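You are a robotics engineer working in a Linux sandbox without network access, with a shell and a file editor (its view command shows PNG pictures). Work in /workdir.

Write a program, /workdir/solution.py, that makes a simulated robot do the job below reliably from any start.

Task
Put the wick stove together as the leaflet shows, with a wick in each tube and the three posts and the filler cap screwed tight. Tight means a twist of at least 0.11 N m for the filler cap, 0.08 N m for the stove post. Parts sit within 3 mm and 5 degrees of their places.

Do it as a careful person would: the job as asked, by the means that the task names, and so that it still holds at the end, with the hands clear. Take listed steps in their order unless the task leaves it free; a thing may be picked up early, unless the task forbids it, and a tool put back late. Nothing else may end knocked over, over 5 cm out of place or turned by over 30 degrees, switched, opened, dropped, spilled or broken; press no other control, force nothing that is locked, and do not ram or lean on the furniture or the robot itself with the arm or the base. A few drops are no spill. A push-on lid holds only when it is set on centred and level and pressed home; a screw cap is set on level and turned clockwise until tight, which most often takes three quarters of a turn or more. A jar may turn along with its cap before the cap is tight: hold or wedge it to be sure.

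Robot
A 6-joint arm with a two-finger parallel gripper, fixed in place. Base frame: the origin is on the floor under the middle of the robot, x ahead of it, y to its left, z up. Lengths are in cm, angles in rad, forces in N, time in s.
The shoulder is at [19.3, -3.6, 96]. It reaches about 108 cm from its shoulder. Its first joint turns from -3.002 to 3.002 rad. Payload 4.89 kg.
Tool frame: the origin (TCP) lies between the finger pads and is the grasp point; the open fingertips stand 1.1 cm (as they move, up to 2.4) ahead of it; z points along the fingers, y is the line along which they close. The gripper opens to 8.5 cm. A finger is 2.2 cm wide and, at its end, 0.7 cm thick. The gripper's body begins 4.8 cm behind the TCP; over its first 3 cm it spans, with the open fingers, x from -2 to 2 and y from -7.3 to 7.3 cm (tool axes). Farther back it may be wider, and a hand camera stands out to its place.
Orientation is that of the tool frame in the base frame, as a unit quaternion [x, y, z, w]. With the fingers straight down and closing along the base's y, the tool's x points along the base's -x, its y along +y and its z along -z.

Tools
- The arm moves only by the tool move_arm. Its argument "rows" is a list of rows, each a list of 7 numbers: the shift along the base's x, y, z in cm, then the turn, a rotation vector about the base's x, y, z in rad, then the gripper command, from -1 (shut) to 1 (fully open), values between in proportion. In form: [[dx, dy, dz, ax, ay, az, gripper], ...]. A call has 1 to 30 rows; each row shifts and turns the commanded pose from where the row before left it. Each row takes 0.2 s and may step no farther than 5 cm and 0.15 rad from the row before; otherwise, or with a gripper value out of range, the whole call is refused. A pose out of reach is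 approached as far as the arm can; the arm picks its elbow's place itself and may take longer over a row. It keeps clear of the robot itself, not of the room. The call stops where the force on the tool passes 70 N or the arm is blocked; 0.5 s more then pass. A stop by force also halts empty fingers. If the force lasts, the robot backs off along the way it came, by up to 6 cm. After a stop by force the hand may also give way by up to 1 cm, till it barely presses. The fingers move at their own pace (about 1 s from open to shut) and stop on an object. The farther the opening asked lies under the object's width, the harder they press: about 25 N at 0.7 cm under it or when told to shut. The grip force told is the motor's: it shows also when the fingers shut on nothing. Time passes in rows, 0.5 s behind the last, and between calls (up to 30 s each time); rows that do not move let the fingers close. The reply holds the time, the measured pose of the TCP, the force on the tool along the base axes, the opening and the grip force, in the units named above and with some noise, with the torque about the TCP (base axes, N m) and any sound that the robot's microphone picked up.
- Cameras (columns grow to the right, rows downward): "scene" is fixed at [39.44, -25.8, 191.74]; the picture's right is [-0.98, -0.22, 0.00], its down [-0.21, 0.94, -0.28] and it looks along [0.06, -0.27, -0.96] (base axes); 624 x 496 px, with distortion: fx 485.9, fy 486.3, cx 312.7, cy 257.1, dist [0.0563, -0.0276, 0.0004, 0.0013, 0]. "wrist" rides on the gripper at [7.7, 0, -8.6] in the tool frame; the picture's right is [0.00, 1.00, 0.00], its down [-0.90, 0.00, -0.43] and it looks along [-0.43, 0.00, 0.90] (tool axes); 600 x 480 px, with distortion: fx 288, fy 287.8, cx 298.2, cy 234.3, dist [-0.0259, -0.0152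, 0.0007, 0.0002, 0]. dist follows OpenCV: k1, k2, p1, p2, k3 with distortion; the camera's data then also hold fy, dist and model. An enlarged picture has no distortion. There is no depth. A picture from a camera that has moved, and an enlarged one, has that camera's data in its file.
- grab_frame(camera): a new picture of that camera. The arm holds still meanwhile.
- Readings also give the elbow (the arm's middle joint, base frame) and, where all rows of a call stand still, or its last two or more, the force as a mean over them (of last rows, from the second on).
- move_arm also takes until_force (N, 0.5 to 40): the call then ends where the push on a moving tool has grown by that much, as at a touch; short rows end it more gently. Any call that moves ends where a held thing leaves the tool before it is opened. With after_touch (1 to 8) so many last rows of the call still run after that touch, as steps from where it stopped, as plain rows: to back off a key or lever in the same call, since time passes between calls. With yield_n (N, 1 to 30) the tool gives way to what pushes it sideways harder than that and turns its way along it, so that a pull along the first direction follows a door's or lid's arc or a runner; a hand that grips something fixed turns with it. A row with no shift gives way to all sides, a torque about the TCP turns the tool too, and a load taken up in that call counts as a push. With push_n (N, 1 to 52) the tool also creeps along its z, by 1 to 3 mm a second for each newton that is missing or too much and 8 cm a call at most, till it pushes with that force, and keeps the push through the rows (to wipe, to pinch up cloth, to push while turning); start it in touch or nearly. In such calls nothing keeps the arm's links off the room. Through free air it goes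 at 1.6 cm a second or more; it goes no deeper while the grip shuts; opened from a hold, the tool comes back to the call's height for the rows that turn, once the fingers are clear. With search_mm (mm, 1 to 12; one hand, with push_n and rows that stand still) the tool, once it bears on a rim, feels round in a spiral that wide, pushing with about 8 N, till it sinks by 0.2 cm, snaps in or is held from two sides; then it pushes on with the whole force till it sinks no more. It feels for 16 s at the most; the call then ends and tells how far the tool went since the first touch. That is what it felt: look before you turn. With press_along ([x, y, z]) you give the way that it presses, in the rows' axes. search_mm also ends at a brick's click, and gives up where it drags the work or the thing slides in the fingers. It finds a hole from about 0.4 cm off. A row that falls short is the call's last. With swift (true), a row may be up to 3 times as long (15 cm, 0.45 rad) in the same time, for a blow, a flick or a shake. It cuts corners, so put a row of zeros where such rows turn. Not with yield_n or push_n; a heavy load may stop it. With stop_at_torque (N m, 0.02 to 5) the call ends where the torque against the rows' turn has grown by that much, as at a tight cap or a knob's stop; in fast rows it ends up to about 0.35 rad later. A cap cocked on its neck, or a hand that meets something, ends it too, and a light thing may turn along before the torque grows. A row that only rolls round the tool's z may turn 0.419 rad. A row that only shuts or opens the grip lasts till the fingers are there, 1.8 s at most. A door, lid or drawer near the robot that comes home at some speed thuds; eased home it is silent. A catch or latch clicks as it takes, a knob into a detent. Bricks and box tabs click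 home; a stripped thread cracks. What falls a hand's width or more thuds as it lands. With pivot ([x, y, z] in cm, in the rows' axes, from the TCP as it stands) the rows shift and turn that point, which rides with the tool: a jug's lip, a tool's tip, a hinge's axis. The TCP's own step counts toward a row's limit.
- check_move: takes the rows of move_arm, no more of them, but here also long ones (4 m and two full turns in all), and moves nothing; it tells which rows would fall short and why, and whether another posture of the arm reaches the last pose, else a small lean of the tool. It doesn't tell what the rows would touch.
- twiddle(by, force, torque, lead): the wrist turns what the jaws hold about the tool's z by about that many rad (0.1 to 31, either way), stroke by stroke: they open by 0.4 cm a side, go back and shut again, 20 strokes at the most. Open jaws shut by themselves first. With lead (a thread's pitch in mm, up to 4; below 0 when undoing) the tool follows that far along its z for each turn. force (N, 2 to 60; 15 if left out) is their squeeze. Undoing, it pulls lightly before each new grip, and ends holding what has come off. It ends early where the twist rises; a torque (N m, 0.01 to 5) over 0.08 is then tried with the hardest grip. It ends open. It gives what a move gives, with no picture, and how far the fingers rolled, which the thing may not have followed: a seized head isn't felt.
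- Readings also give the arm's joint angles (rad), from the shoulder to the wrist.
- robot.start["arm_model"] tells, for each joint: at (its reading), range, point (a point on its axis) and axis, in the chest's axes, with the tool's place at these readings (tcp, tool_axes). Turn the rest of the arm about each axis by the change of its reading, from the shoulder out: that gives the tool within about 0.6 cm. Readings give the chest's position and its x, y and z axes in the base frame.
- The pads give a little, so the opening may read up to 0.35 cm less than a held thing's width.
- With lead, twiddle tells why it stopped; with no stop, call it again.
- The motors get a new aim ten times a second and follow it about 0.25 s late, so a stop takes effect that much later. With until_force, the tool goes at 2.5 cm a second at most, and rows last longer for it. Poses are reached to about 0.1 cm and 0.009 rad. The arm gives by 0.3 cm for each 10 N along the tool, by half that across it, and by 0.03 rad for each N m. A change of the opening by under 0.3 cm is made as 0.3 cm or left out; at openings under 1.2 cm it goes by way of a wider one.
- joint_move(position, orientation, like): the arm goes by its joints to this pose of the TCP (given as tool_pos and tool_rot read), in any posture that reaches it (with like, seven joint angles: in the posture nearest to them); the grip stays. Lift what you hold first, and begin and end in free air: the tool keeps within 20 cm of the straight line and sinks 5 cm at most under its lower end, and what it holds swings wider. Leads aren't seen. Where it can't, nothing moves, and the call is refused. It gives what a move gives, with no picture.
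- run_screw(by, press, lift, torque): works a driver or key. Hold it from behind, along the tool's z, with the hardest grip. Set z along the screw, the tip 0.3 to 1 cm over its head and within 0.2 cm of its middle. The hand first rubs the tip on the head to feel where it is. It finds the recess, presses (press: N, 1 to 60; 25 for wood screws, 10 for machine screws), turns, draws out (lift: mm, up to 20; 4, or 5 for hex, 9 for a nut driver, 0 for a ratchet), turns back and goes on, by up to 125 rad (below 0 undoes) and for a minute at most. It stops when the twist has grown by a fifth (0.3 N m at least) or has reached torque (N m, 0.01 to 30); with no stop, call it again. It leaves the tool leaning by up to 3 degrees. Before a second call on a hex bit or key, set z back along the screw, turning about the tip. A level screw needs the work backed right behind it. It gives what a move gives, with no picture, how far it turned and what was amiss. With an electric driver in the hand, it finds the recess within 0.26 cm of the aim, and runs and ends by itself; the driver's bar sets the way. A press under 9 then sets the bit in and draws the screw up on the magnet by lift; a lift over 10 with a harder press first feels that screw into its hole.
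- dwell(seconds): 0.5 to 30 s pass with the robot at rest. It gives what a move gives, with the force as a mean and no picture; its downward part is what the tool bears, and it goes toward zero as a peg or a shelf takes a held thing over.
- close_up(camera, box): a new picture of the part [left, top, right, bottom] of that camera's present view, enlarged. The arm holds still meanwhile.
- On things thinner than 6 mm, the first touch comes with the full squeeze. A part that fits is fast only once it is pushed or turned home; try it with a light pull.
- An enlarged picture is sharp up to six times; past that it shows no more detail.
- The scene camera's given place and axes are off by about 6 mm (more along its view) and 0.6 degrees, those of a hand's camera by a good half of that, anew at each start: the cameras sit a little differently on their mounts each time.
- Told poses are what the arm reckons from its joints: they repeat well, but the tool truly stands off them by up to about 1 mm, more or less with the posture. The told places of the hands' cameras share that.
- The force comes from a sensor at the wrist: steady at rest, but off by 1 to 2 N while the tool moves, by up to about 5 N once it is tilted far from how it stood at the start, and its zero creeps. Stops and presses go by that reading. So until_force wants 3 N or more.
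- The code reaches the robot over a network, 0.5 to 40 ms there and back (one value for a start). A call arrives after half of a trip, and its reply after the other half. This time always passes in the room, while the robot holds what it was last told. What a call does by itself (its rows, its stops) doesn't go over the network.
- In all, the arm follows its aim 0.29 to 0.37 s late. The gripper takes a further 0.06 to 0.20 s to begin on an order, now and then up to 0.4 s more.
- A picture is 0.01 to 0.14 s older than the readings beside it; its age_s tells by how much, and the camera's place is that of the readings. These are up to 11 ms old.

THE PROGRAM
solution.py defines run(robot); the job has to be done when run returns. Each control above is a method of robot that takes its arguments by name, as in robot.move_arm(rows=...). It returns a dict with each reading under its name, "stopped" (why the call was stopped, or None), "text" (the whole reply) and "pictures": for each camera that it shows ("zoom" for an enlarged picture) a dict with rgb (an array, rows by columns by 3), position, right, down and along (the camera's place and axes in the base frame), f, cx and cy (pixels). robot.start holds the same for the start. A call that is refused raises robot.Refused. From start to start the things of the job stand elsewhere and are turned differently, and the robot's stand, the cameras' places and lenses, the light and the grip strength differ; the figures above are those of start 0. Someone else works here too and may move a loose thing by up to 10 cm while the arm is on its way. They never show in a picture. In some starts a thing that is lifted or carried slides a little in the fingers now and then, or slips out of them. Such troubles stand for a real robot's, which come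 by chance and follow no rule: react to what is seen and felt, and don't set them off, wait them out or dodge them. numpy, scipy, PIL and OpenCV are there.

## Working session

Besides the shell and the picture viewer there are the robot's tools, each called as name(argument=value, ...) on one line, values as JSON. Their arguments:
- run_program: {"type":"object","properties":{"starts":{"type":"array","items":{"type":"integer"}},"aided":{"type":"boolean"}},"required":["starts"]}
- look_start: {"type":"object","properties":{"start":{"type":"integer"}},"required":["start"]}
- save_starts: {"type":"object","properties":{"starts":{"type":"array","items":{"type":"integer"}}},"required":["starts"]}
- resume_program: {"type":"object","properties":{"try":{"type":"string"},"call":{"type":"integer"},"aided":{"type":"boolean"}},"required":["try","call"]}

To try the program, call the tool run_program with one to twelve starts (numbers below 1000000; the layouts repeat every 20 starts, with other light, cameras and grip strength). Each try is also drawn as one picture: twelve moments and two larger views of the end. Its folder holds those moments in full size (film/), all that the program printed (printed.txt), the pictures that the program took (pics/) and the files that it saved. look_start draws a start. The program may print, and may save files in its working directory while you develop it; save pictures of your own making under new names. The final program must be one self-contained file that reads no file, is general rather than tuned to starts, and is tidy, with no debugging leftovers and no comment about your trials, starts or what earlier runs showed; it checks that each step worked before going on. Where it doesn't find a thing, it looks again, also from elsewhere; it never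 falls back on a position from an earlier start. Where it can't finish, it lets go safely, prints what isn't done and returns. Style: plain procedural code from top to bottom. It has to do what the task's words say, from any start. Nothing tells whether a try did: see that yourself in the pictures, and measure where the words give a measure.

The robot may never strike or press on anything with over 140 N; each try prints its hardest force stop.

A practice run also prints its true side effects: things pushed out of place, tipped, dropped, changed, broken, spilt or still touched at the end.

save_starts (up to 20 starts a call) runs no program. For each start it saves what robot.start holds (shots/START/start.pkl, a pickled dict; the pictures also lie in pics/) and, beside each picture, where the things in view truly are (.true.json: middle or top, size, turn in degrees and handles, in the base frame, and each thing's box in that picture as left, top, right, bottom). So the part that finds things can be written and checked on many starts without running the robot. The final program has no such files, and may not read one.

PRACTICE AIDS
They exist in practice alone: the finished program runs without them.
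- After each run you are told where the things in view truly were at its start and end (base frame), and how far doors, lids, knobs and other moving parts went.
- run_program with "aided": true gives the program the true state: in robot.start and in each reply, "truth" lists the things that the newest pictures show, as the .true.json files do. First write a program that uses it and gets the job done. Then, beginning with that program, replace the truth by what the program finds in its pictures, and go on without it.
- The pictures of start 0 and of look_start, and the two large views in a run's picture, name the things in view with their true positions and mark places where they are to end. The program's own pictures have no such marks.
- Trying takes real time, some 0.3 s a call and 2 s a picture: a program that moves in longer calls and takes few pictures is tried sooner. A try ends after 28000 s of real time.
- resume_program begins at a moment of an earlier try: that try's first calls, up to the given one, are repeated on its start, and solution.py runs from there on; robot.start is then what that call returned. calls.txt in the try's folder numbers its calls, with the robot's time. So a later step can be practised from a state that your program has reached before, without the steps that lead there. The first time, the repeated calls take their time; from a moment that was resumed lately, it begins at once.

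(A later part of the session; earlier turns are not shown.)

```bash
cd /workdir; wc -l solution.py dev/p*.py; cat dev/e14.py
```

```text
  1538 solution.py
   182 dev/p1_arm.py
   265 dev/p2_vision.py
   140 dev/p3_parts.py
    65 dev/p4_find.py
   275 dev/p5_look.py
   436 dev/p6_hand.py
    80 dev/p7_steps.py
     5 dev/pic.py
    41 dev/probe1.py
    15 dev/probe2.py
    10 dev/probe3.py
  3052 total
def run(robot):
    steps=resume(robot,'036_start18','s18'); p=steps[0]
    install(p); unscrew(p); print('unscrewed',p.on.kind.name)
    # knock it over: let it go above the bench, tilted
    pick_up(p); R=turn([.5,.2,0]); goal=chain((np.array([38,-92,bench.height+1.5]),R),invert(p.pose)); travel(goal); set_opening(6); move(shifted(arm.pose,12*UP)); set_opening(0)
    install(p)
```

```bash
cd /workdir; cat dev/p1.py dev/p2.py dev/p3.py
```

```text
cat: dev/p1.py: No such file or directory
cat: dev/p2.py: No such file or directory
cat: dev/p3.py: No such file or directory
```

```bash
cd /workdir; cat dev/p1_arm.py dev/p2_vision.py
```

```text
"""Assembles the wick stove in the order of its leaflet.

Lengths are in cm, angles in rad. A pose is a pair (position, rotation matrix).
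"""
from types import SimpleNamespace

import cv2
import numpy as np
from scipy.spatial.transform import Rotation

# ---------------------------------------------------------------- poses

UP = np.array([0.0, 0.0, 1.0])
ORIGIN = (np.zeros(3), np.eye(3))
FINGERS_DOWN = np.diag([-1.0, 1.0, -1.0])


def turn(vector):
    return Rotation.from_rotvec(vector).as_matrix()


def turn_between(start, end):
    return Rotation.from_matrix(end @ start.T).as_rotvec()


def spin(angle):
    return turn(angle * UP)


def ray(angle):
    return np.array([np.cos(angle), np.sin(angle), 0.0])


def wrap(angle, period=2 * np.pi):
    return (angle + period / 2) % period - period / 2


def bearing(vector):
    return np.arctan2(vector[1], vector[0])


def flat_distance(a, b):
    return np.linalg.norm((np.asarray(a) - np.asarray(b))[..., :2], axis=-1)


def chain(a, b):
    return a[0] + a[1] @ b[0], a[1] @ b[1]


def invert(pose):
    return -pose[1].T @ pose[0], pose[1].T


def carry(pose, points):
    return pose[0] + np.asarray(points) @ pose[1].T


def shifted(pose, shift):
    return pose[0] + shift, pose[1]


def tilt_of(pose):
    return np.arccos(np.clip(pose[1][2, 2], -1, 1))


def hand_turn(heading, lean=0.0):
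    """Fingers down, camera facing along heading; lean swings the fingers that way."""
    return spin(heading) @ FINGERS_DOWN @ turn([0.0, -lean, 0.0])


def heading_of(rotation):
    return bearing(rotation[:, 1]) - np.pi / 2


# ---------------------------------------------------------------- the arm

FULL_OPENING = 8.5
BASE_AXIS = np.array([6.0, 0.0, 96.0])
SIDE_OFFSET = 13.4
ARM_LENGTH = 81.7
WRIST_LINK, HAND_LENGTH = 10.0, 24.2
ROLL_RANGE = 2.9

# Mount: the hand camera's told pose on the tool; lens: its true pose, seen from the told one.
# Bias: what brings the tool's readings in line with the camera's.
arm = SimpleNamespace(robot=None, reply=None, pose=None, on=None, grip=1.0,
                      mount=None, lens=ORIGIN, bias=ORIGIN, optics=None)


class Trouble(Exception):
    """A step did not work out."""


def tip_length(opening):
    """How far the fingertips stand ahead of the TCP."""
    return 5.7 * np.sqrt(1 - (opening / 11.4 - 0.103) ** 2) - 3.27


def arm_heading(position):
    """The hand's heading at which the last joint is in the middle of its range."""
    out = position - BASE_AXIS
    return bearing(out) - np.arcsin(SIDE_OFFSET / max(np.hypot(*out[:2]), 20.0))


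def roll_of(pose):
    return wrap(heading_of(pose[1]) - arm_heading(pose[0]))


def wrist_points(pose):
    """Where the two outer wrist joints lie for this pose of the TCP."""
    outer = pose[0] - HAND_LENGTH * pose[1][:, 2]
    side = ray(arm_heading(outer) + np.pi / 2)
    link = np.cross(pose[1][:, 2], side)
    inner = outer - WRIST_LINK * link / np.linalg.norm(link)
    return outer, inner, side


def reachable(pose, spare=1.0):
    _, inner, side = wrist_points(pose)
    stretch = np.linalg.norm(inner - SIDE_OFFSET * side - BASE_AXIS)
    return 25 < stretch < ARM_LENGTH - spare and abs(roll_of(pose)) < ROLL_RANGE


def read_pose(reply):
    return np.array(reply["tool_pos"], float), Rotation.from_quat(reply["tool_rot"]).as_matrix()


def take_reply(reply):
    position, rotation = read_pose(reply)
    arm.reply, arm.pose = reply, (position + arm.bias[0], arm.bias[1] @ rotation)
    return reply


def send(rows, **options):
    """Runs the rows; tells why they were stopped, if they were."""
    rows = [[float(x) for x in row] for row in rows]
    for first in range(0, len(rows), 30):
        if take_reply(arm.robot.move_arm(rows=rows[first:first + 30], **options))["stopped"]:
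            break
    if "left the tool" in (arm.reply["stopped"] or "") and riders(arm):
        raise Trouble(f"the {riders(arm)[0].kind.name} has slipped out of the fingers")
    return arm.reply["stopped"]


def rows_through(poses, step):
    """Rows from the present pose through the given ones, turning the way the wrist can."""
    rows, last = [], arm.pose
    for goal in poses:
        first = last
        headings = [arm_heading(p[0]) + roll_of(p) for p in (first, goal)]
        leans = [spin(-h) @ p[1] for h, p in zip(headings, (first, goal))]
        swing = turn_between(*leans)
        angle = np.hypot(headings[1] - headings[0], np.linalg.norm(swing))
        count = int(max(np.linalg.norm(goal[0] - first[0]) / step, angle / 0.14)) + 1
        for part in np.arange(1, count + 1) / count:
            pose = (first[0] + part * (goal[0] - first[0]),
                    spin(headings[0] + part * (headings[1] - headings[0]))
                    @ turn(part * swing) @ leans[0])
            rows.append([*(pose[0] - last[0]), *turn_between(last[1], pose[1]), arm.grip])
            last = pose
    return rows


def move(*poses, step=4.5, **options):
    return send(rows_through(poses, step), **options)


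def settle(pose):
    """Trims away what is left between the hand and a pose that it has just gone to."""
    for _ in range(3):
        if (np.linalg.norm(pose[0] - arm.pose[0]) < 0.06
                and np.linalg.norm(turn_between(arm.pose[1], pose[1])) < 0.007):
            break
        move(pose)


def set_opening(opening):
    arm.grip = float(np.clip(2 * opening / FULL_OPENING - 1, -1, 1))
    send([[0, 0, 0, 0, 0, 0, arm.grip]])
    return arm.reply["width"]


# ---------------------------------------------------------------- shapes
# A shape has solids, which hide what lies behind them, and edges to look for in pictures.


def barrel(radius, low, high, bore=0.0, at=(0.0, 0.0)):
    return SimpleNamespace(round=True, radius=radius, bore=bore, low=low, high=high,
                           at=np.array([at[0], at[1], 0.0]))


def brick(low, high, angle=0.0):
    return SimpleNamespace(round=False, low=np.array(low, float), high=np.array(high, float),
                           axes=spin(angle))


def hoop(radius, z, at=(0.0, 0.0)):
    """Points and tangents of a level circle."""
    count = int(np.clip(30 * radius, 20, 100))
    angles = (np.arange(count) + 0.5) * 2 * np.pi / count
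    cos, sin, zero = np.cos(angles), np.sin(angles), np.zeros(count)
    return np.stack([at[0] + radius * cos, at[1] + radius * sin, z + zero, -sin, cos, zero], 1)


def line(start, end, count=12):
    along = np.subtract(end, start)
    points = start + np.outer((np.arange(count) + 0.5) / count, along)
    return np.hstack([points, np.tile(along / np.linalg.norm(along), (count, 1))])


def shape(solids, edges, flanks=()):
    """Flanks are barrels whose two outlines count as edges, too."""
    return SimpleNamespace(solids=list(solids), edges=np.vstack(edges), flanks=list(flanks))


def slab_span(start, along, low, high):
    """The part of each segment that lies between two planes."""
    along = np.where(np.abs(along) < 1e-9, 1e-9, along)
    a, b = (low - start) / along, (high - start) / along
    return np.minimum(a, b), np.maximum(a, b)


def hidden(points, eye, solids, shrink=0.02):
    """Tells for each point whether a solid stands between it and the eye."""
    blocked = np.zeros(len(points), bool)
    for solid in solids:
        if solid.round:
            start, along = points - solid.at, eye - points
            enter, leave = slab_span(start[:, 2], along[:, 2], solid.low + shrink, solid.high - shrink)
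            enter, leave = np.maximum(enter, 0), np.minimum(leave, 1)
            start, along = start[:, :2], along[:, :2]
            closest = -(start * along).sum(1) / ((along * along).sum(1) + 1e-9)
            near, first, last = (np.linalg.norm(start + t[:, None] * along, axis=1)
                                 for t in (np.clip(closest, enter, leave), enter, leave))
            blocked |= ((enter < leave) & (near < solid.radius - shrink)
                        & (np.maximum(first, last) > solid.bore + shrink * (solid.bore > 0)))
        else:
            enter, leave = slab_span(points @ solid.axes, (eye - points) @ solid.axes,
                                     solid.low + shrink, solid.high - shrink)
            blocked |= np.maximum(enter.max(1), 0) < np.minimum(leave.min(1), 1)
    return blocked


def distances(points, solids):
    """How far each point lies from the nearest of the solids."""
    nearest = np.full(points.shape[:-1], np.inf)
    for solid in solids:
        if solid.round:
            out = flat_distance(points, solid.at)
            gaps = np.stack([np.maximum(out - solid.radius, solid.bore - out),
                             np.maximum(points[..., 2] - solid.high, solid.low - points[..., 2])], -1)
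        else:
            gaps = np.maximum(points @ solid.axes - solid.high, solid.low - points @ solid.axes)
        nearest = np.minimum(nearest, np.linalg.norm(np.maximum(gaps, 0), axis=-1))
    return nearest


def hand_solids(opening):
    """Fingers, links and palm in the tool frame."""
    half, tip = opening / 2, tip_length(opening)
    solids = [brick((-3.2, -4.0, -14), (3.2, 4.0, -6.5))]
    for angle in (0, np.pi):
        solids.append(brick((-1.2, half - 0.04, tip - 4.0), (1.2, half + 1.35, tip + 0.08), angle))
        solids.append(brick((-2.0, 0.6 * half, -9.0), (2.0, half + 3.4, tip - 4.4), angle))
    return solids


def body_solids(opening):
    """Knuckles, body and camera in the tool frame."""
    span = 5.0 + 0.28 * opening
    return [brick((-2.0, -span, -9.5), (2.0, span, -6.0)), barrel(3.9, -24, -8.0),
            brick((-5.6, -1.8, -13.0), (0.0, 1.8, -8.8)), brick((4.0, -1.9, -13.5), (10.2, 1.9, -8.3))]


def outline(view, form, pose):
    """The edge points of a shape that the view can see, and their tangents, in its own frame."""
    eye = carry(invert(pose), view.pose[0])
    edges = [form.edges]
    for flank in form.flanks:
        distance = flat_distance(eye, flank.at)
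        if distance > 1.5 * flank.radius:
            for side in (-1, 1):
                angle = bearing(eye - flank.at) + side * np.arccos(flank.radius / distance)
                foot = flank.at + flank.radius * ray(angle)
                count = int(np.clip(5 * (flank.high - flank.low), 6, 30))
                edges.append(line(foot + flank.low * UP, foot + flank.high * UP, count))
    edges = np.vstack(edges)
    edges = edges[~hidden(edges[:, :3], eye, form.solids)]
    points = carry(pose, edges[:, :3])
    keep = in_view(view, points, 4)
    for place, solids in view.blockers:
        back = invert(place)
        keep &= ~hidden(carry(back, points), carry(back, view.pose[0]), solids)
    return edges[keep, :3], edges[keep, 3:]


# ---------------------------------------------------------------- pictures


def make_view(picture):
    axes = np.array([picture["right"], picture["down"], picture["along"]], float).T
    told = (np.array(picture["position"], float), Rotation.from_matrix(axes).as_matrix())
    rgb = np.asarray(picture["rgb"], np.float32)
    smooth, level = cv2.GaussianBlur(rgb, (0, 0), 0.8), cv2.GaussianBlur(rgb, (0, 0), 4) + 15
    slopes = [cv2.Sobel(smooth, -1, *order) / (8 * level) for order in ((1, 0), (0, 1))]
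    return SimpleNamespace(
        rgb=rgb, slopes=slopes, told=told, pose=told, blockers=[], masks=None,
        free=np.ones(rgb.shape[:2], np.float32),
        focal=np.array([picture["f"], picture.get("fy", picture["f"])]),
        centre=np.array([picture["cx"], picture["cy"]]), dist=picture.get("dist"))


def project(view, points):
    local = (points - view.pose[0]) @ view.pose[1]
    flat = local[..., :2] / np.maximum(local[..., 2:], 1e-3)
    if view.dist is not None:
        k1, k2, p1, p2 = view.dist[:4]
        x, y = np.clip(flat[..., 0], -9, 9), np.clip(flat[..., 1], -9, 9)
        r2 = np.minimum(x * x + y * y, 2.2)
        scale = 1 + k1 * r2 + k2 * r2 * r2
        flat = np.stack([x * scale + 2 * p1 * x * y + p2 * (r2 + 2 * x * x),
                         y * scale + 2 * p2 * x * y + p1 * (r2 + 2 * y * y)], -1)
    return flat * view.focal + view.centre


def in_view(view, points, margin=0):
    pixels = project(view, points)
    return ((pixels >= margin) & (pixels <= np.array(view.rgb.shape[1::-1]) - 1 - margin)).all(-1)


def pixel_size(view, point):
    return (point - view.pose[0]) @ view.pose[1][:, 2] / view.focal[0]


def sample(image, pixels):
    """The image at an array of pixel places with two leading axes."""
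    return cv2.remap(image, pixels.astype(np.float32), None, cv2.INTER_LINEAR)


def normals_in(view, points, tangents):
    along = project(view, points + 0.01 * tangents) - project(view, points)
    along /= np.linalg.norm(along, axis=-1, keepdims=True) + 1e-9
    return np.stack([along[..., 1], -along[..., 0]], -1)


def edge_field(gx, gy, soft=0.06):
    """Edge direction as a doubled angle, with a length that saturates with the contrast."""
    xx, xy, yy = (gx * gx).sum(-1), (gx * gy).sum(-1), (gy * gy).sum(-1)
    strength = np.sqrt(xx + yy) + 1e-6
    return np.dstack([xx - yy, 2 * xy]) / (strength * (strength + soft))[..., None]


# ---------------------------------------------------------------- fitting shapes to pictures


def sweep(views, form, poses, shifts, step):
    """The best of the poses, each tried at all the shifts, which lie a step apart."""
    scores = np.zeros((len(poses), len(shifts)))
    for view in views:
        blur = max(0.4 * step / pixel_size(view, poses[0][0]), 0.5)
        field = cv2.GaussianBlur(edge_field(*view.slopes), (0, 0), blur)
        for score, pose in zip(scores, poses):
            points, tangents = outline(view, form, pose)
            if len(points) < 10:
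                continue
            every = len(points) // 350 + 1
            points = carry(pose, points[::every])
            nx, ny = normals_in(view, points, tangents[::every] @ pose[1].T).T
            seen = sample(field, project(view, points + shifts[:, None]))
            score += (seen[..., 0] * (nx * nx - ny * ny) + seen[..., 1] * 2 * nx * ny).mean(1)
    best, shift = np.unravel_index(scores.argmax(), scores.shape)
    return shifted(poses[best], shifts[shift])


def grid(step, *spans):
    """Shifts on a lattice that reaches out to each of the given vectors, either way."""
    shifts = np.zeros((1, 3))
    for span in spans:
        count = int(np.ceil(np.linalg.norm(span) / step))
        offsets = np.outer(np.linspace(-1, 1, 2 * count + 1), span)
        shifts = (shifts[:, None] + offsets).reshape(-1, 3)
    return shifts


def match_edges(view, form, pose, reach):
    """For each visible edge point: the nearest clear edge in the picture, and a weight."""
    local, tangents = outline(view, form, pose)
    if len(local) == 0:
        return local, np.zeros((0, 2)), np.zeros((0, 2)), np.zeros(0)
    points = carry(pose, local)
    pixels, normals = project(view, points), normals_in(view, points, tangents @ pose[1].T)
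    along = normals[:, ::-1] * (-1, 1)
    offsets = np.arange(-reach - 1, reach + 1.01, 0.5)
    probes = pixels[:, None] + offsets[:, None] * normals[:, None]
    gx, gy = (sum(sample(slope, probes + k * along[:, None]) for k in (-1.5, 0, 1.5)) / 3
              for slope in view.slopes)
    across, lengthwise = (np.linalg.norm(gx * d[:, :1, None] + gy * d[:, 1:, None], axis=2)
                          for d in (normals, along))
    before, middle, after = across[:, :-2], across[:, 1:-1], across[:, 2:]
    peak = (middle >= before) & (middle > after) & (lengthwise[:, 1:-1] < 0.6 * middle)
    clarity = peak * np.clip(middle - 0.015, 0, None) / (middle + 0.04)
    best = (clarity * np.exp(-(offsets[1:-1] / reach) ** 2)).argmax(1)
    before, middle, after, weight = (a[np.arange(len(best)), best] for a in (before, middle, after, clarity))
    offset = offsets[best + 1] + np.clip(0.25 * (after - before) / (2 * middle - before - after + 1e-9), -0.5, 0.5)
    return local, pixels + offset[:, None] * normals, normals, weight


def solve(misses, weights, values, spreads, scale):
    """Robust least squares; each value is drawn toward zero according to its spread."""
    values, free = values.copy(), np.flatnonzero(spreads)
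    for _ in range(4):
        miss = misses(values)
        slope = np.stack([(misses(values + 1e-4 * np.eye(len(values))[k]) - miss) / 1e-4 for k in free], 1)
        trust = weights / (1 + (miss / scale) ** 2) ** 2
        pull = 1 / spreads[free] ** 2
        values[free] -= np.linalg.solve(slope.T @ (trust[:, None] * slope) + np.diag(pull),
                                        slope.T @ (trust * miss) + pull * values[free])
    return values


def refine(views, form, pose, spreads, axes=np.eye(3), reach=5.0, pivot=None):
    """Fits the pose to the edges. Spreads: how far it may shift and turn about the axes.

    Returns the pose and the share of its visible edges that the pictures bear out.
    """
    pivot = pose[0] if pivot is None else pivot

    def posed(values):
        swing = turn(axes @ values[3:])
        return pivot + swing @ (pose[0] - pivot) + axes @ values[:3], swing @ pose[1]

    def misses(values):
        place = posed(values)
        return np.concatenate([((project(view, carry(place, local)) - found) * normals).sum(1)
                               for view, (local, found, normals, _) in zip(views, matches)])

    values = np.zeros(6)
    close = max(1.2, 0.03 / pixel_size(views[0], pose[0]))
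    for width in (reach * close / 1.2, 2.5 * close, 2 * close, 1.7 * close):
        matches = [match_edges(view, form, posed(values), width) for view in views]
        weights = np.concatenate([match[3] for match in matches])
        if len(weights) < 15:
            return pose, 0.0
        values = solve(misses, weights, values, np.asarray(spreads, float), 0.6 * width)
    return posed(values), float(np.mean((np.abs(misses(values)) < close) & (weights > 0.15)))
```

```bash
cd /workdir; cat dev/p3_parts.py dev/p4_find.py dev/p5_look.py
```

```text
# ---------------------------------------------------------------- the parts
# Each part has its origin in the middle of its underside.

TUBES = [3.7 * ray(np.pi / 8 + k * np.pi / 4) for k in range(8)]
STUDS = [8.21 * ray(np.pi / 3 + k * 2 * np.pi / 3) for k in range(3)]
NECK = np.array([8.0, 0.0, 0.0])
TANK_TOP, WASHER_TOP, NECK_TOP, STUD_TOP, BOSS_TOP, TUBE_TOP = 6.0, 6.3, 7.4, 7.5, 8.0, 9.2
PLATE_HOLES = [3.7 * ray(k * np.pi / 4) for k in range(8)]
PLATE_FLOOR = 0.4
FINS = [k * 2 * np.pi / 3 for k in range(3)]
SHOULDER = 13.5
BLOCK_FLOOR = 0.5


def tank_shape():
    solids = [barrel(9.9, 0, 5.7), barrel(2.39, 6, BOSS_TOP), barrel(1.05, 6, NECK_TOP, 0.76, NECK)]
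    edges = [hoop(2.39, 7.96), hoop(1.6, WASHER_TOP, NECK),
             hoop(1.05, NECK_TOP, NECK), hoop(0.76, NECK_TOP, NECK)]
    for at in TUBES:
        solids.append(barrel(0.565, 6, TUBE_TOP, 0.395, at))
        edges += [hoop(0.565, TUBE_TOP, at), hoop(0.395, TUBE_TOP, at)]
    for at in STUDS:
        solids.append(barrel(0.27, 6, 7.3, at=at))
        edges.append(hoop(0.9, WASHER_TOP, at))
    return shape(solids, edges)


def plate_shape():
    solids = [barrel(6.05, 0, 0.9, 5.85), barrel(6.05, 0, 0.4), barrel(4.92, 0, 0.8, 4.75),
              barrel(2.62, 0, 0.8), barrel(2.4, 0, 1.1), barrel(1.17, 0, 2.72)]
    circles = [(6.05, 0), (6.05, 0.9), (5.85, 0.9), (5.85, 0.4), (4.92, 0.8), (4.92, 0.4), (4.75, 0.8),
               (4.75, 0.4), (2.62, 0.4), (2.62, 0.8), (2.4, 1.1), (1.17, 2.72)]
    return shape(solids, [hoop(*c) for c in circles] + [hoop(0.63, 0.4, at) for at in PLATE_HOLES])


def ring_shape():
    solids = [barrel(9.72, 0, 0.35, 6.61)]
    edges = [hoop(radius, z) for radius in (9.72, 6.61) for z in (0, 0.35)]
    for angle in FINS:
        solids.append(brick((4.65, -0.38, 0.35), (9.65, 0.38, 2.35), angle))
        corners = np.array([[4.65, -0.38, 2.35], [9.65, -0.38, 2.35], [9.65, 0.38, 2.35], [4.65, 0.38, 2.35]])
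        corners = corners @ spin(angle).T
        edges += [line(corners[k - 1], corners[k], (4, 24)[k % 2]) for k in range(4)]
        edges.append(hoop(0.39, 0.35, 8.21 * ray(angle + np.pi / 3)))
    return shape(solids, edges)


def sleeve_shape(radius, bore, height):
    wall = barrel(radius, 0, height, bore)
    return shape([wall], [hoop(radius, height), hoop(bore, height), hoop(radius, 0), hoop(bore, 0)], [wall])


def cap_shape():
    body = barrel(1.475, 0, 1.52)
    return shape([body], [hoop(1.475, 0), hoop(1.475, 1.52)], [barrel(1.475, 0.2, 1.3)])


def spreader_shape():
    return shape([barrel(3.2, 0.8, 1.1), barrel(0.85, 1.1, 2.85)],
                 [hoop(3.2, 0.8), hoop(3.2, 1.1), hoop(0.9, 1.4), hoop(0.85, 2.85)], [barrel(0.9, 1.5, 2.7)])


def wick_shape():
    body = barrel(0.374, 0.3, 5.3)
    return shape([body, barrel(0.24, 0, 5.6)], [hoop(0.24, 0), hoop(0.374, 0.3), hoop(0.24, 5.6)], [body])


def post_shape():
    body, pin = barrel(0.735, 0, SHOULDER), barrel(0.3, SHOULDER, 14.3)
    return shape([body, pin], [hoop(0.735, 0), hoop(0.735, SHOULDER), hoop(0.3, SHOULDER), hoop(0.12, 14.8)],
                 [body, pin])


def block_shape(length, width, height, slots, bore):
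    corners = np.array([[1, 1, 0], [-1, 1, 0], [-1, -1, 0], [1, -1, 0]]) * (length / 2, width / 2, 0)
    edges = [line(corners[k - 1] + z * UP, corners[k] + z * UP, 30) for k in range(4) for z in (0, height)]
    return shape([brick(corners[2], corners[0] + height * UP)], edges + [hoop(bore, height, at) for at in slots])


def kind(name, form, radius, height, period=0.0, marks=(), grip=None, entry=0.0, thread=None):
    """Period: the turn after which the part looks the same (0 for a round one).

    Marks: what tells it from afar, as (colour or "edge", height, inner radius, outer radius, weight).
    Entry: how far above its seat it first meets the stove.
    """
    return SimpleNamespace(name=name, form=form, radius=radius, height=height, period=period,
                           marks=marks, grip=grip, entry=entry, thread=thread)


def pinch(tips, width, opening, aside=0.0):
    """Fingertips at that height, round something that wide, that far off the part's axis."""
    return SimpleNamespace(tips=tips, width=width, opening=opening, aside=aside)


def screw(lead, torque, tips):
    """A thread of that lead in mm, to be turned to that torque in N m with the fingertips at that height."""
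    return SimpleNamespace(lead=lead, torque=torque, tips=tips)


WICK_SLOTS = [np.array([x, y, BLOCK_FLOOR]) for x in (-5.4, -1.8, 1.8, 5.4) for y in (-1.9, 1.9)]
POST_SLOTS = [np.array([x, 0.0, BLOCK_FLOOR]) for x in (-5.0, 0.0, 5.0)]

TANK = kind("tank", tank_shape(), 10.2, TUBE_TOP, 2 * np.pi,
            [("green", 5.8, 6.5, 9.5, 1), ("green", 5.8, 12.5, 14, -0.7)])
CAP = kind("filler cap", cap_shape(), 1.5, 1.55, 0,
           [("red", 1.2, 0, 1.3, 1), ("red", 1.2, 2.4, 4, -1.5), ("yellow", 1.2, 2.4, 4, -1.5)],
           pinch(0.45, 2.96, 4.6), entry=1.1, thread=screw(3.0, 0.18, 0.45))
PLATE = kind("burner plate", plate_shape(), 6.05, 2.8, np.pi / 4,
             [("edge", 0.6, 5.9, 6.2, 0.7), ("dark", 0.6, 0, 5.6, 0.6), ("dark", 0.6, 7.2, 8.2, -0.5),
              ("green", 0.6, 0, 5.6, -1)],
             pinch(1.35, 2.35, 4.2), entry=1.2)
WICK = kind("wick", wick_shape(), 0.37, 5.6, grip=pinch(4.2, 0.75, 2.0), entry=3.2)
NARROW = kind("narrow chimney", sleeve_shape(2.86, 2.69, 7.0), 2.86, 7.0, 0,
              [("edge", 7, 2.6, 2.95, 0.8), ("dark", 7, 0, 2.5, 0.6), ("dark", 3.5, 5, 6.5, -0.6),
               ("green", 7, 0, 2.5, -1)],
              pinch(4.4, 5.7, 7.6), entry=0.75)
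SPREADER = kind("flame spreader", spreader_shape(), 3.2, 3.0, 0,
                [("yellow", 1.1, 0, 3.0, 1), ("yellow", 1.1, 4.2, 6, -1.5)],
                pinch(1.6, 1.8, 3.6), entry=0.8)
MIDDLE = kind("middle chimney", sleeve_shape(4.66, 4.48, 8.8), 4.66, 8.8, 0,
              [("edge", 8.8, 4.35, 4.8, 1.1), ("dark", 8.8, 0, 4, 0.3), ("green", 8.8, 0, 4, -1)],
              pinch(6.8, 0.25, 2.0, 4.5), entry=0.5)
JACKET = kind("green jacket", sleeve_shape(5.755, 5.59, 10.6), 5.76, 10.6, 0,
              [("edge", 10.6, 5.45, 5.9, 0.8), ("green", 10.6, 4.6, 5.7, 0.7), ("green", 5, 10, 12, -0.7)],
              pinch(8.25, 0.25, 2.0, 5.6), entry=0.5)
POST = kind("post", post_shape(), 0.74, 14.8,
            grip=pinch(10.8, 1.47, 3.0), entry=1.2, thread=screw(1.0, 0.125, 12.2))
RING = kind("pan ring", ring_shape(), 9.72, 2.4, 2 * np.pi / 3,
            [("dark", 0.3, 7, 9.3, 1), ("dark", 0.3, 0, 4.2, -0.5), ("dark", 0.3, 10.8, 12, -0.5)],
            pinch(0.6, 5.0, 6.8, 7.15), entry=1.3)
WICK_BLOCK = kind("wick block", block_shape(14.6, 7.6, 2.55, WICK_SLOTS, 0.45), 8.2, 6.1, np.pi,
                  [("wood", 2.6, 0, 3.4, 0.5), ("wood", 2.6, 3.4, 7, 1.0), ("wood", 2.6, 9.5, 11.5, -2)])
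POST_BLOCK = kind("post block", block_shape(14.0, 5.0, 2.8, POST_SLOTS, 0.87), 7.4, 15.3, np.pi,
                  [("wood", 2.8, 0, 2.4, 0.6), ("wood", 2.8, 3.5, 6.8, 1.5), ("wood", 2.8, 9, 11, -3)])

SNUG = (CAP, WICK, POST)
SLEEVES = (MIDDLE, JACKET)
TOPPLING = (WICK, POST, NARROW, MIDDLE, JACKET)


# ---------------------------------------------------------------- spotting parts from afar

CELL = 0.5


def soft_step(value, low, high):
    return np.clip((value - low) / (high - low), 0, 1)


def colour_masks(view):
    """How much each pixel looks like each colour; most of any view is grey."""
    logs = np.log(cv2.GaussianBlur(view.rgb, (0, 0), 0.8) + 8)
    light = logs.mean(2)
    lit = light > np.percentile(light, 35)
    red, green, blue = np.moveaxis(logs - np.median((logs - light[..., None])[lit], axis=0), 2, 0)
    dim = np.median(light[lit]) - light
    return {
        "green": soft_step(green - red, 0.15, 0.4) * soft_step(green - blue, 0.08, 0.2),
        "red": soft_step(red - green, 0.7, 1.0),
        "yellow": soft_step(green - blue, 0.4, 0.7) * soft_step(red - green, 0.0, 0.1) * soft_step(red - green, 0.7, 0.5),
        "wood": soft_step(red - green, 0.08, 0.16) * soft_step(red - blue, 0.7, 0.5) * soft_step(dim, 1.2, 0.9),
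        "dark": soft_step(dim, 0.35, 0.75) * soft_step(np.abs(red - green), 0.35, 0.2),
        "bare": soft_step(np.ptp([red, green, blue], axis=0), 0.2, 0.12) * soft_step(dim, 0.8, 0.6)
        * soft_step(dim, -0.3, -0.2)}


def annulus(inner, outer, twist=0):
    """A mean over a ring of cells; with a twist of 2 it answers to edges that run round it."""
    count = int(outer / CELL) + 1
    x, y = np.meshgrid(*[np.arange(-count, count + 1) * CELL] * 2)
    band = soft_step(np.hypot(x, y), inner - CELL, inner) * soft_step(np.hypot(x, y), outer + CELL, outer)
    return band * np.exp(1j * twist * np.arctan2(y, x)) / band.sum()


def spot(views, thing, table, middle, span):
    """The likeliest places of a part within span of middle, best first."""
    offsets = np.arange(-span - 14, span + 14.01, CELL)
    x, y = np.meshgrid(middle[0] + offsets, middle[1] + offsets)
    score = np.zeros(x.shape)
    for kind, height, inner, outer, weight in thing.marks:
        points = np.dstack([x, y, np.full(x.shape, table + height)])
        total, count = np.zeros(x.shape), np.zeros(x.shape)
        for view in views:
            view.masks = view.masks or colour_masks(view)
            pixels = project(view, points)
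            free = sample(view.free, pixels)
            if kind == "edge":
                flat = np.log(sample(cv2.GaussianBlur(view.rgb, (0, 0), 0.8), pixels) + 8)
                field = edge_field(*(cv2.Sobel(flat, -1, *order) / 8 for order in ((1, 0), (0, 1))), 0.1)
                kernel = annulus(inner, outer, 2)
                total += cv2.filter2D(field[..., 0] * free, -1, kernel.real)
                total += cv2.filter2D(field[..., 1] * free, -1, kernel.imag)
            else:
                total += cv2.filter2D(sample(view.masks[kind], pixels) * free, -1, annulus(inner, outer).real)
            count += cv2.filter2D(free, -1, annulus(inner, outer).real)
        score += weight * total / np.maximum(count, 0.7)
    score[np.hypot(x - middle[0], y - middle[1]) > span] = -1
    places = []
    for _ in range(4):
        best = np.unravel_index(score.argmax(), score.shape)
        places.append((np.array([x[best], y[best], table]), score[best]))
        score[np.hypot(x - x[best], y - y[best]) < thing.radius + 2] = -1
    return places


# ---------------------------------------------------------------- what stands where
# A piece stands on the bench (on is None), on another piece, or is held by the arm.
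# Home: what it was taken from, and its pose there. Seat: the pose that it is to have on the tank.
# Blocked: grasps at which the hand met something.

USUAL_BENCH_HEIGHT = 73.0

bench = SimpleNamespace(height=USUAL_BENCH_HEIGHT, middle=None, pieces=[], overviews=[], tank=None)


def add_piece(its_kind, on=None, pose=None):
    bench.pieces.append(SimpleNamespace(kind=its_kind, on=on, pose=pose,
                                        home=None, seat=None, blocked=[], fell=False))
    return bench.pieces[-1]


def is_known(piece):
    return piece.pose is not None and (piece.on is None or is_known(piece.on))


def pose_of(piece):
    return piece.pose if piece.on is None else chain(pose_of(piece.on), piece.pose)


def put(piece, pose, on):
    piece.on, piece.pose = on, pose if on is None else chain(invert(pose_of(on)), pose)


def riders(piece):
    return [other for other in bench.pieces if other.on is piece]


def others(piece):
    return [other for other in bench.pieces
            if other is not piece and other.on is not piece and is_known(other)]


def loaded_form(piece, exact):
    """The shape of a piece with what stands on it; if exact, without the edges of parts that have play."""
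    def moved(barrels, place):
        return [barrel(b.radius, b.low + place[0][2], b.high + place[0][2], b.bore, carry(place, b.at))
                for b in barrels if b.round]

    form = piece.kind.form
    solids, edges, flanks = list(form.solids), [form.edges], list(form.flanks)
    for rider in riders(piece):
        place, form = rider.pose, rider.kind.form
        solids += moved(form.solids, place)
        if rider.kind in SNUG or not exact:
            flanks += moved(form.flanks, place)
            edges.append(np.hstack([carry(place, form.edges[:, :3]), form.edges[:, 3:] @ place[1].T]))
    return shape(solids, edges, flanks)


def bounds(piece, margin):
    """Points round a piece and what stands on it."""
    points = [carry(pose_of(piece), hoop(piece.kind.radius + margin, z)[:, :3])
              for z in (-margin / 2, piece.kind.height + margin / 2)]
    return np.vstack(points + [bounds(rider, margin) for rider in riders(piece)])


# ---------------------------------------------------------------- looking


def look(around=None):
    """A picture from the hand's camera, enlarged to the given points if there are any."""
    size = np.array(arm.optics.rgb.shape[1::-1])
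    if around is None:
        view = make_view(arm.robot.grab_frame(camera="wrist")["pictures"]["wrist"])
    else:
        arm.optics.pose = chain(chain(arm.pose, arm.mount), arm.lens)
        pixels = np.clip(project(arm.optics, around), 0, size)
        half = size / 2 * np.clip(np.max(np.ptp(pixels, axis=0) / size), 1 / 6, 0.99)
        middle = np.clip((pixels.min(0) + pixels.max(0)) / 2, half, size - 1 - half)
        box = [float(x) for x in (*(middle - half), *(middle + half))]
        view = make_view(arm.robot.close_up(camera="wrist", box=box)["pictures"]["zoom"])
    arm.pose, view.read = chain(view.told, invert(arm.mount)), read_pose(arm.reply)
    arm.bias = (arm.bias[0] + 0.3 * (arm.pose[0] - view.read[0] - arm.bias[0]),
                turn(0.3 * turn_between(arm.bias[1] @ view.read[1], arm.pose[1])) @ arm.bias[1])
    view.pose, view.hand = chain(view.told, arm.lens), (arm.pose, hand_solids(arm.reply["width"]))
    if around is None:
        coarse = np.dstack(np.meshgrid(*[np.arange(2, length, 4.0) for length in size]))
        rays = np.dstack([(coarse - view.centre) / view.focal, np.ones(coarse.shape[:2])])
        covered = hidden(carry(arm.mount, 40 * rays.reshape(-1, 3)), arm.mount[0], view.hand[1])
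        covered = cv2.dilate(covered.reshape(coarse.shape[:2]).astype(np.float32), np.ones((5, 5)))
        view.free = cv2.resize(1 - covered, tuple(size))
    return view


def shows(view, place):
    return sample(view.free, project(view, place[None, None]))[0, 0] > 0.5


def prepare(views, piece, place, exact=False):
    """Tells the views what may hide a piece at that place, and gives its shape."""
    near = [(pose_of(other), other.kind.form.solids) for other in others(piece)
            if flat_distance(pose_of(other)[0], place) < 25]
    for view in views:
        view.blockers = [view.hand] + near
    return loaded_form(piece, exact)


def fit_standing(piece, views, pose, slack, swing=0.0):
    """Fits a piece that stands on the bench within slack of a pose, turned by swing at most."""
    form, step = prepare(views, piece, pose[0]), np.clip(slack / 6, 0.1, 0.3)
    swing = min(swing, piece.kind.period / 2)
    angles = np.linspace(-swing, swing, 2 * int(swing * piece.kind.radius / (1.5 * step)) + 1)
    poses = [(pose[0], spin(angle - angles.mean()) @ pose[1]) for angle in angles]
    pose = sweep(views, form, poses, grid(step, slack * ray(0), slack * ray(np.pi / 2)), step)
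    return refine(views, form, pose, (0.3, 0.3, 0, 0, 0, 0.05 * bool(piece.kind.period)))


def fit_lying(piece, views, middle, heading, slack, swing):
    """Fits a piece that lies on its side, its middle within slack of a place and its top toward heading."""
    form, step, half = prepare(views, piece, middle), np.clip(slack / 12, 0.1, 0.35), piece.kind.height / 2
    headings = heading + np.linspace(-swing, swing, 2 * int(swing * half / (1.5 * step)) + 3)
    middle = np.array([*middle[:2], bench.height + piece.kind.radius])
    poses = [(middle - half * ray(angle), spin(angle) @ turn([0, np.pi / 2, 0]))
             for angle in (np.r_[headings, headings + np.pi] if piece.kind is POST else headings)]
    pose = sweep(views, form, poses, grid(step, slack * ray(0), slack * ray(np.pi / 2)), step)
    return refine(views, form, pose, (0.3, 0.3, 0, 0, 0, 0.05))


def standing_places(piece, views, middle, span):
    """Where a piece may stand within span of middle, as (merit, pose)."""
    for place, score in spot(views, piece.kind, bench.height, middle, span):
        taken = any(other.on is None and flat_distance(other.pose[0], place) < 0.6 * other.kind.radius
                    and other.kind is not RING for other in others(piece))
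        showing = [view for view in views if shows(view, place)]
        if score > 0.3 and showing and not taken:
            pose, quality = fit_standing(piece, showing, (place, np.eye(3)), 2.0, np.pi)
            yield score + quality, pose


def lying_places(piece, views, middle, span):
    """Where a piece may lie on its side within span of middle, as (merit, pose)."""
    for view in views:
        clear = view.free.copy()
        for other in others(piece):
            rim = project(view, carry(pose_of(other), other.kind.form.edges[:, :3]))
            cv2.fillConvexPoly(clear, cv2.convexHull(rim.astype(np.int32)), 0)
        view.slopes = [slope * cv2.erode(clear, np.ones((5, 5)))[..., None] for slope in view.slopes]
    for place in grid(9, span * ray(0), span * ray(np.pi / 2)) + (*middle[:2], bench.height):
        showing = [view for view in views if shows(view, place)]
        if showing and flat_distance(place, middle) < span + 4:
            view = min(showing, key=lambda view: flat_distance(view.pose[0], place))
            pose, quality = fit_lying(piece, [view], place, bearing(BASE_AXIS - place), 4.6, np.pi / 2)
            if len(outline(view, piece.kind.form, pose)[0]) > 45:
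                yield 3 * quality - 1, pose


def identify(piece, views, middle, span):
    """Looks for a piece in wide views within span of middle, and notes where it is."""
    piece.on = piece.pose = None
    places = list(standing_places(piece, views, middle, span))
    if piece.fell and piece.kind in TOPPLING and all(merit < 1.4 for merit, _ in places):
        places += lying_places(piece, views, middle, min(span, 45))
    if any(merit > 0.9 for merit, _ in places):
        piece.pose = max(places, key=lambda place: place[0])[1]
    return piece.pose is not None


def sight(piece):
    """Measures a piece on the bench from where the hand is, also if it has been moved nearby."""
    for _ in range(2):
        views, middle = [look(bounds(piece, 1.2))], carry(piece.pose, piece.kind.height / 2 * UP)
        if tilt_of(piece.pose) > 1:
            pose, quality = fit_lying(piece, views, middle, bearing(piece.pose[1][:, 2]), 1.8, 0.1)
        else:
            pose, quality = fit_standing(piece, views, piece.pose, 0.9, 0.08)
        if quality > 0.55:
            piece.pose = pose
            return True
        if not identify(piece, [look()], middle, 14):
            break
    return False


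def look_around(swings, distance):
    """Wide views of the bench from high up, at these bearings from the middle of the work."""
    views, out = [], bench.middle - BASE_AXIS
    for swing in swings:
        heading = bearing(out) + swing
        place = BASE_AXIS + np.clip(np.hypot(*out[:2]) - 4, 52, 68) * distance * ray(heading)
        if not riders(arm):
            arm.grip = 1.0
        travel(within_reach((place, hand_turn(heading, 0.1)), bench.height + 46))
        views.append(look())
    return views


def search(piece):
    """Looks for a piece from one set of viewpoints after the other."""
    for swings, distance in (((0.4, 0, -0.4), 1.0), ((-0.7, -0.2, 0.25, 0.7), 1.12), ((1.2, 0.1, -1.2), 0.8)):
        if identify(piece, look_around(swings, distance), bench.middle, 70):
            return
    raise Trouble(f"the {piece.kind.name} is not to be seen")


def viewpoint(point, distance, roll, lean=0.0):
    """The pose of the hand whose camera has the point straight ahead."""
    rotation = hand_turn(arm_heading(point) + roll, lean)
    return point - rotation @ (arm.mount[0] + distance * arm.mount[1][:, 2]), rotation


def calibrate():
    """Looks at the tank from all sides to learn how the camera sits and how high the bench is."""
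    tank, views = bench.tank, []
    for distance, roll, lean in ((32, 0.3, -0.4), (23, 1.9, 0), (32, 1.0, 0.25), (22, 0.2, 0),
                                 (24, -0.6, 0.4), (23, -1.8, 0), (30, -1.2, -0.4), (21, -0.2, -0.25)):
        hand = viewpoint(tank.pose[0] + BOSS_TOP * UP, distance, roll, lean)
        if reachable(hand):
            move(hand) if views else travel(hand)
            settle(hand)
            view = look(bounds(tank, 0.5))
            pose, _ = fit_standing(tank, [view], tank.pose, 1.0)
            view.tank, quality = refine([view], TANK.form, pose, (1, 1, 1, 0.01, 0.01, 0.05))
            if quality > 0.7 and all(flat_distance(view.tank[0], v.tank[0]) < 1.6 for v in views):
                views.append(view)
            else:
                return False
    if len(views) < 5:
        return False
    matches = [match_edges(view, TANK.form, view.tank, 2.5) for view in views]

    def misses(values):
        pose = (views[0].tank[0] + values[6:9], spin(values[9]) @ tank.pose[1])
        found = []
        for view, (local, pixels, normals, _) in zip(views, matches):
            view.pose = chain(view.told, (values[:3], turn(values[3:6])))
            found.append(((project(view, carry(pose, local)) - pixels) * normals).sum(1))
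        return np.concatenate(found)

    values, weights = np.zeros(10), np.concatenate([match[3] for match in matches])
    for scale in (50, 5, 1.5):
        values = solve(misses, weights, values, np.array([0.4] * 3 + [0.008] * 3 + [2, 2, 2, 0.1]), scale)
    if np.median(np.abs(misses(values))) > 1.0:
        return False
    arm.lens = (values[:3], turn(values[3:6]))
    tank.pose = (views[0].tank[0] + values[6:9], spin(values[9]) @ tank.pose[1])
    bench.height = tank.pose[0][2]
    offsets = np.linalg.lstsq(np.vstack([np.hstack([view.read[1], np.eye(3)]) for view in views]),
                              np.concatenate([view.told[0] - view.read[0] for view in views]), rcond=None)[0]
    turns = Rotation.from_matrix([view.read[1].T @ view.told[1] for view in views])
    arm.mount, arm.bias = (offsets[:3], turns.mean().as_matrix()), (offsets[3:], np.eye(3))
    take_reply(arm.reply)
    return True


def survey(robot):
    """Finds the tank, calibrates on it, and notes where the other things lie."""
    scene = make_view(robot.start["pictures"]["scene"])
    eye, along = scene.pose[0], scene.pose[1][:, 2]
    bench.middle = eye + along * (bench.height - eye[2]) / along[2]
    place, score = spot([scene], TANK, bench.height, bench.middle, 60)[0]
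    if score > 0.6:
        bench.middle = place
    bench.overviews = look_around((0.5, 0, -0.5), 1.0)
    identify(bench.tank, bench.overviews, bench.middle, 70)
    for attempt in range(4):
        if attempt or not is_known(bench.tank):
            search(bench.tank)
        if calibrate():
            break
    else:
        raise Trouble("the tank could not be measured")
    bench.middle = bench.tank.pose[0]
    for view in bench.overviews:
        view.pose = chain(view.told, arm.lens)
        view.bare = cv2.erode(view.masks["bare"] * view.free, np.ones((9, 9)))
    for piece in bench.pieces:
        if piece.on is None and piece is not bench.tank:
            identify(piece, bench.overviews, bench.middle, 65)
```

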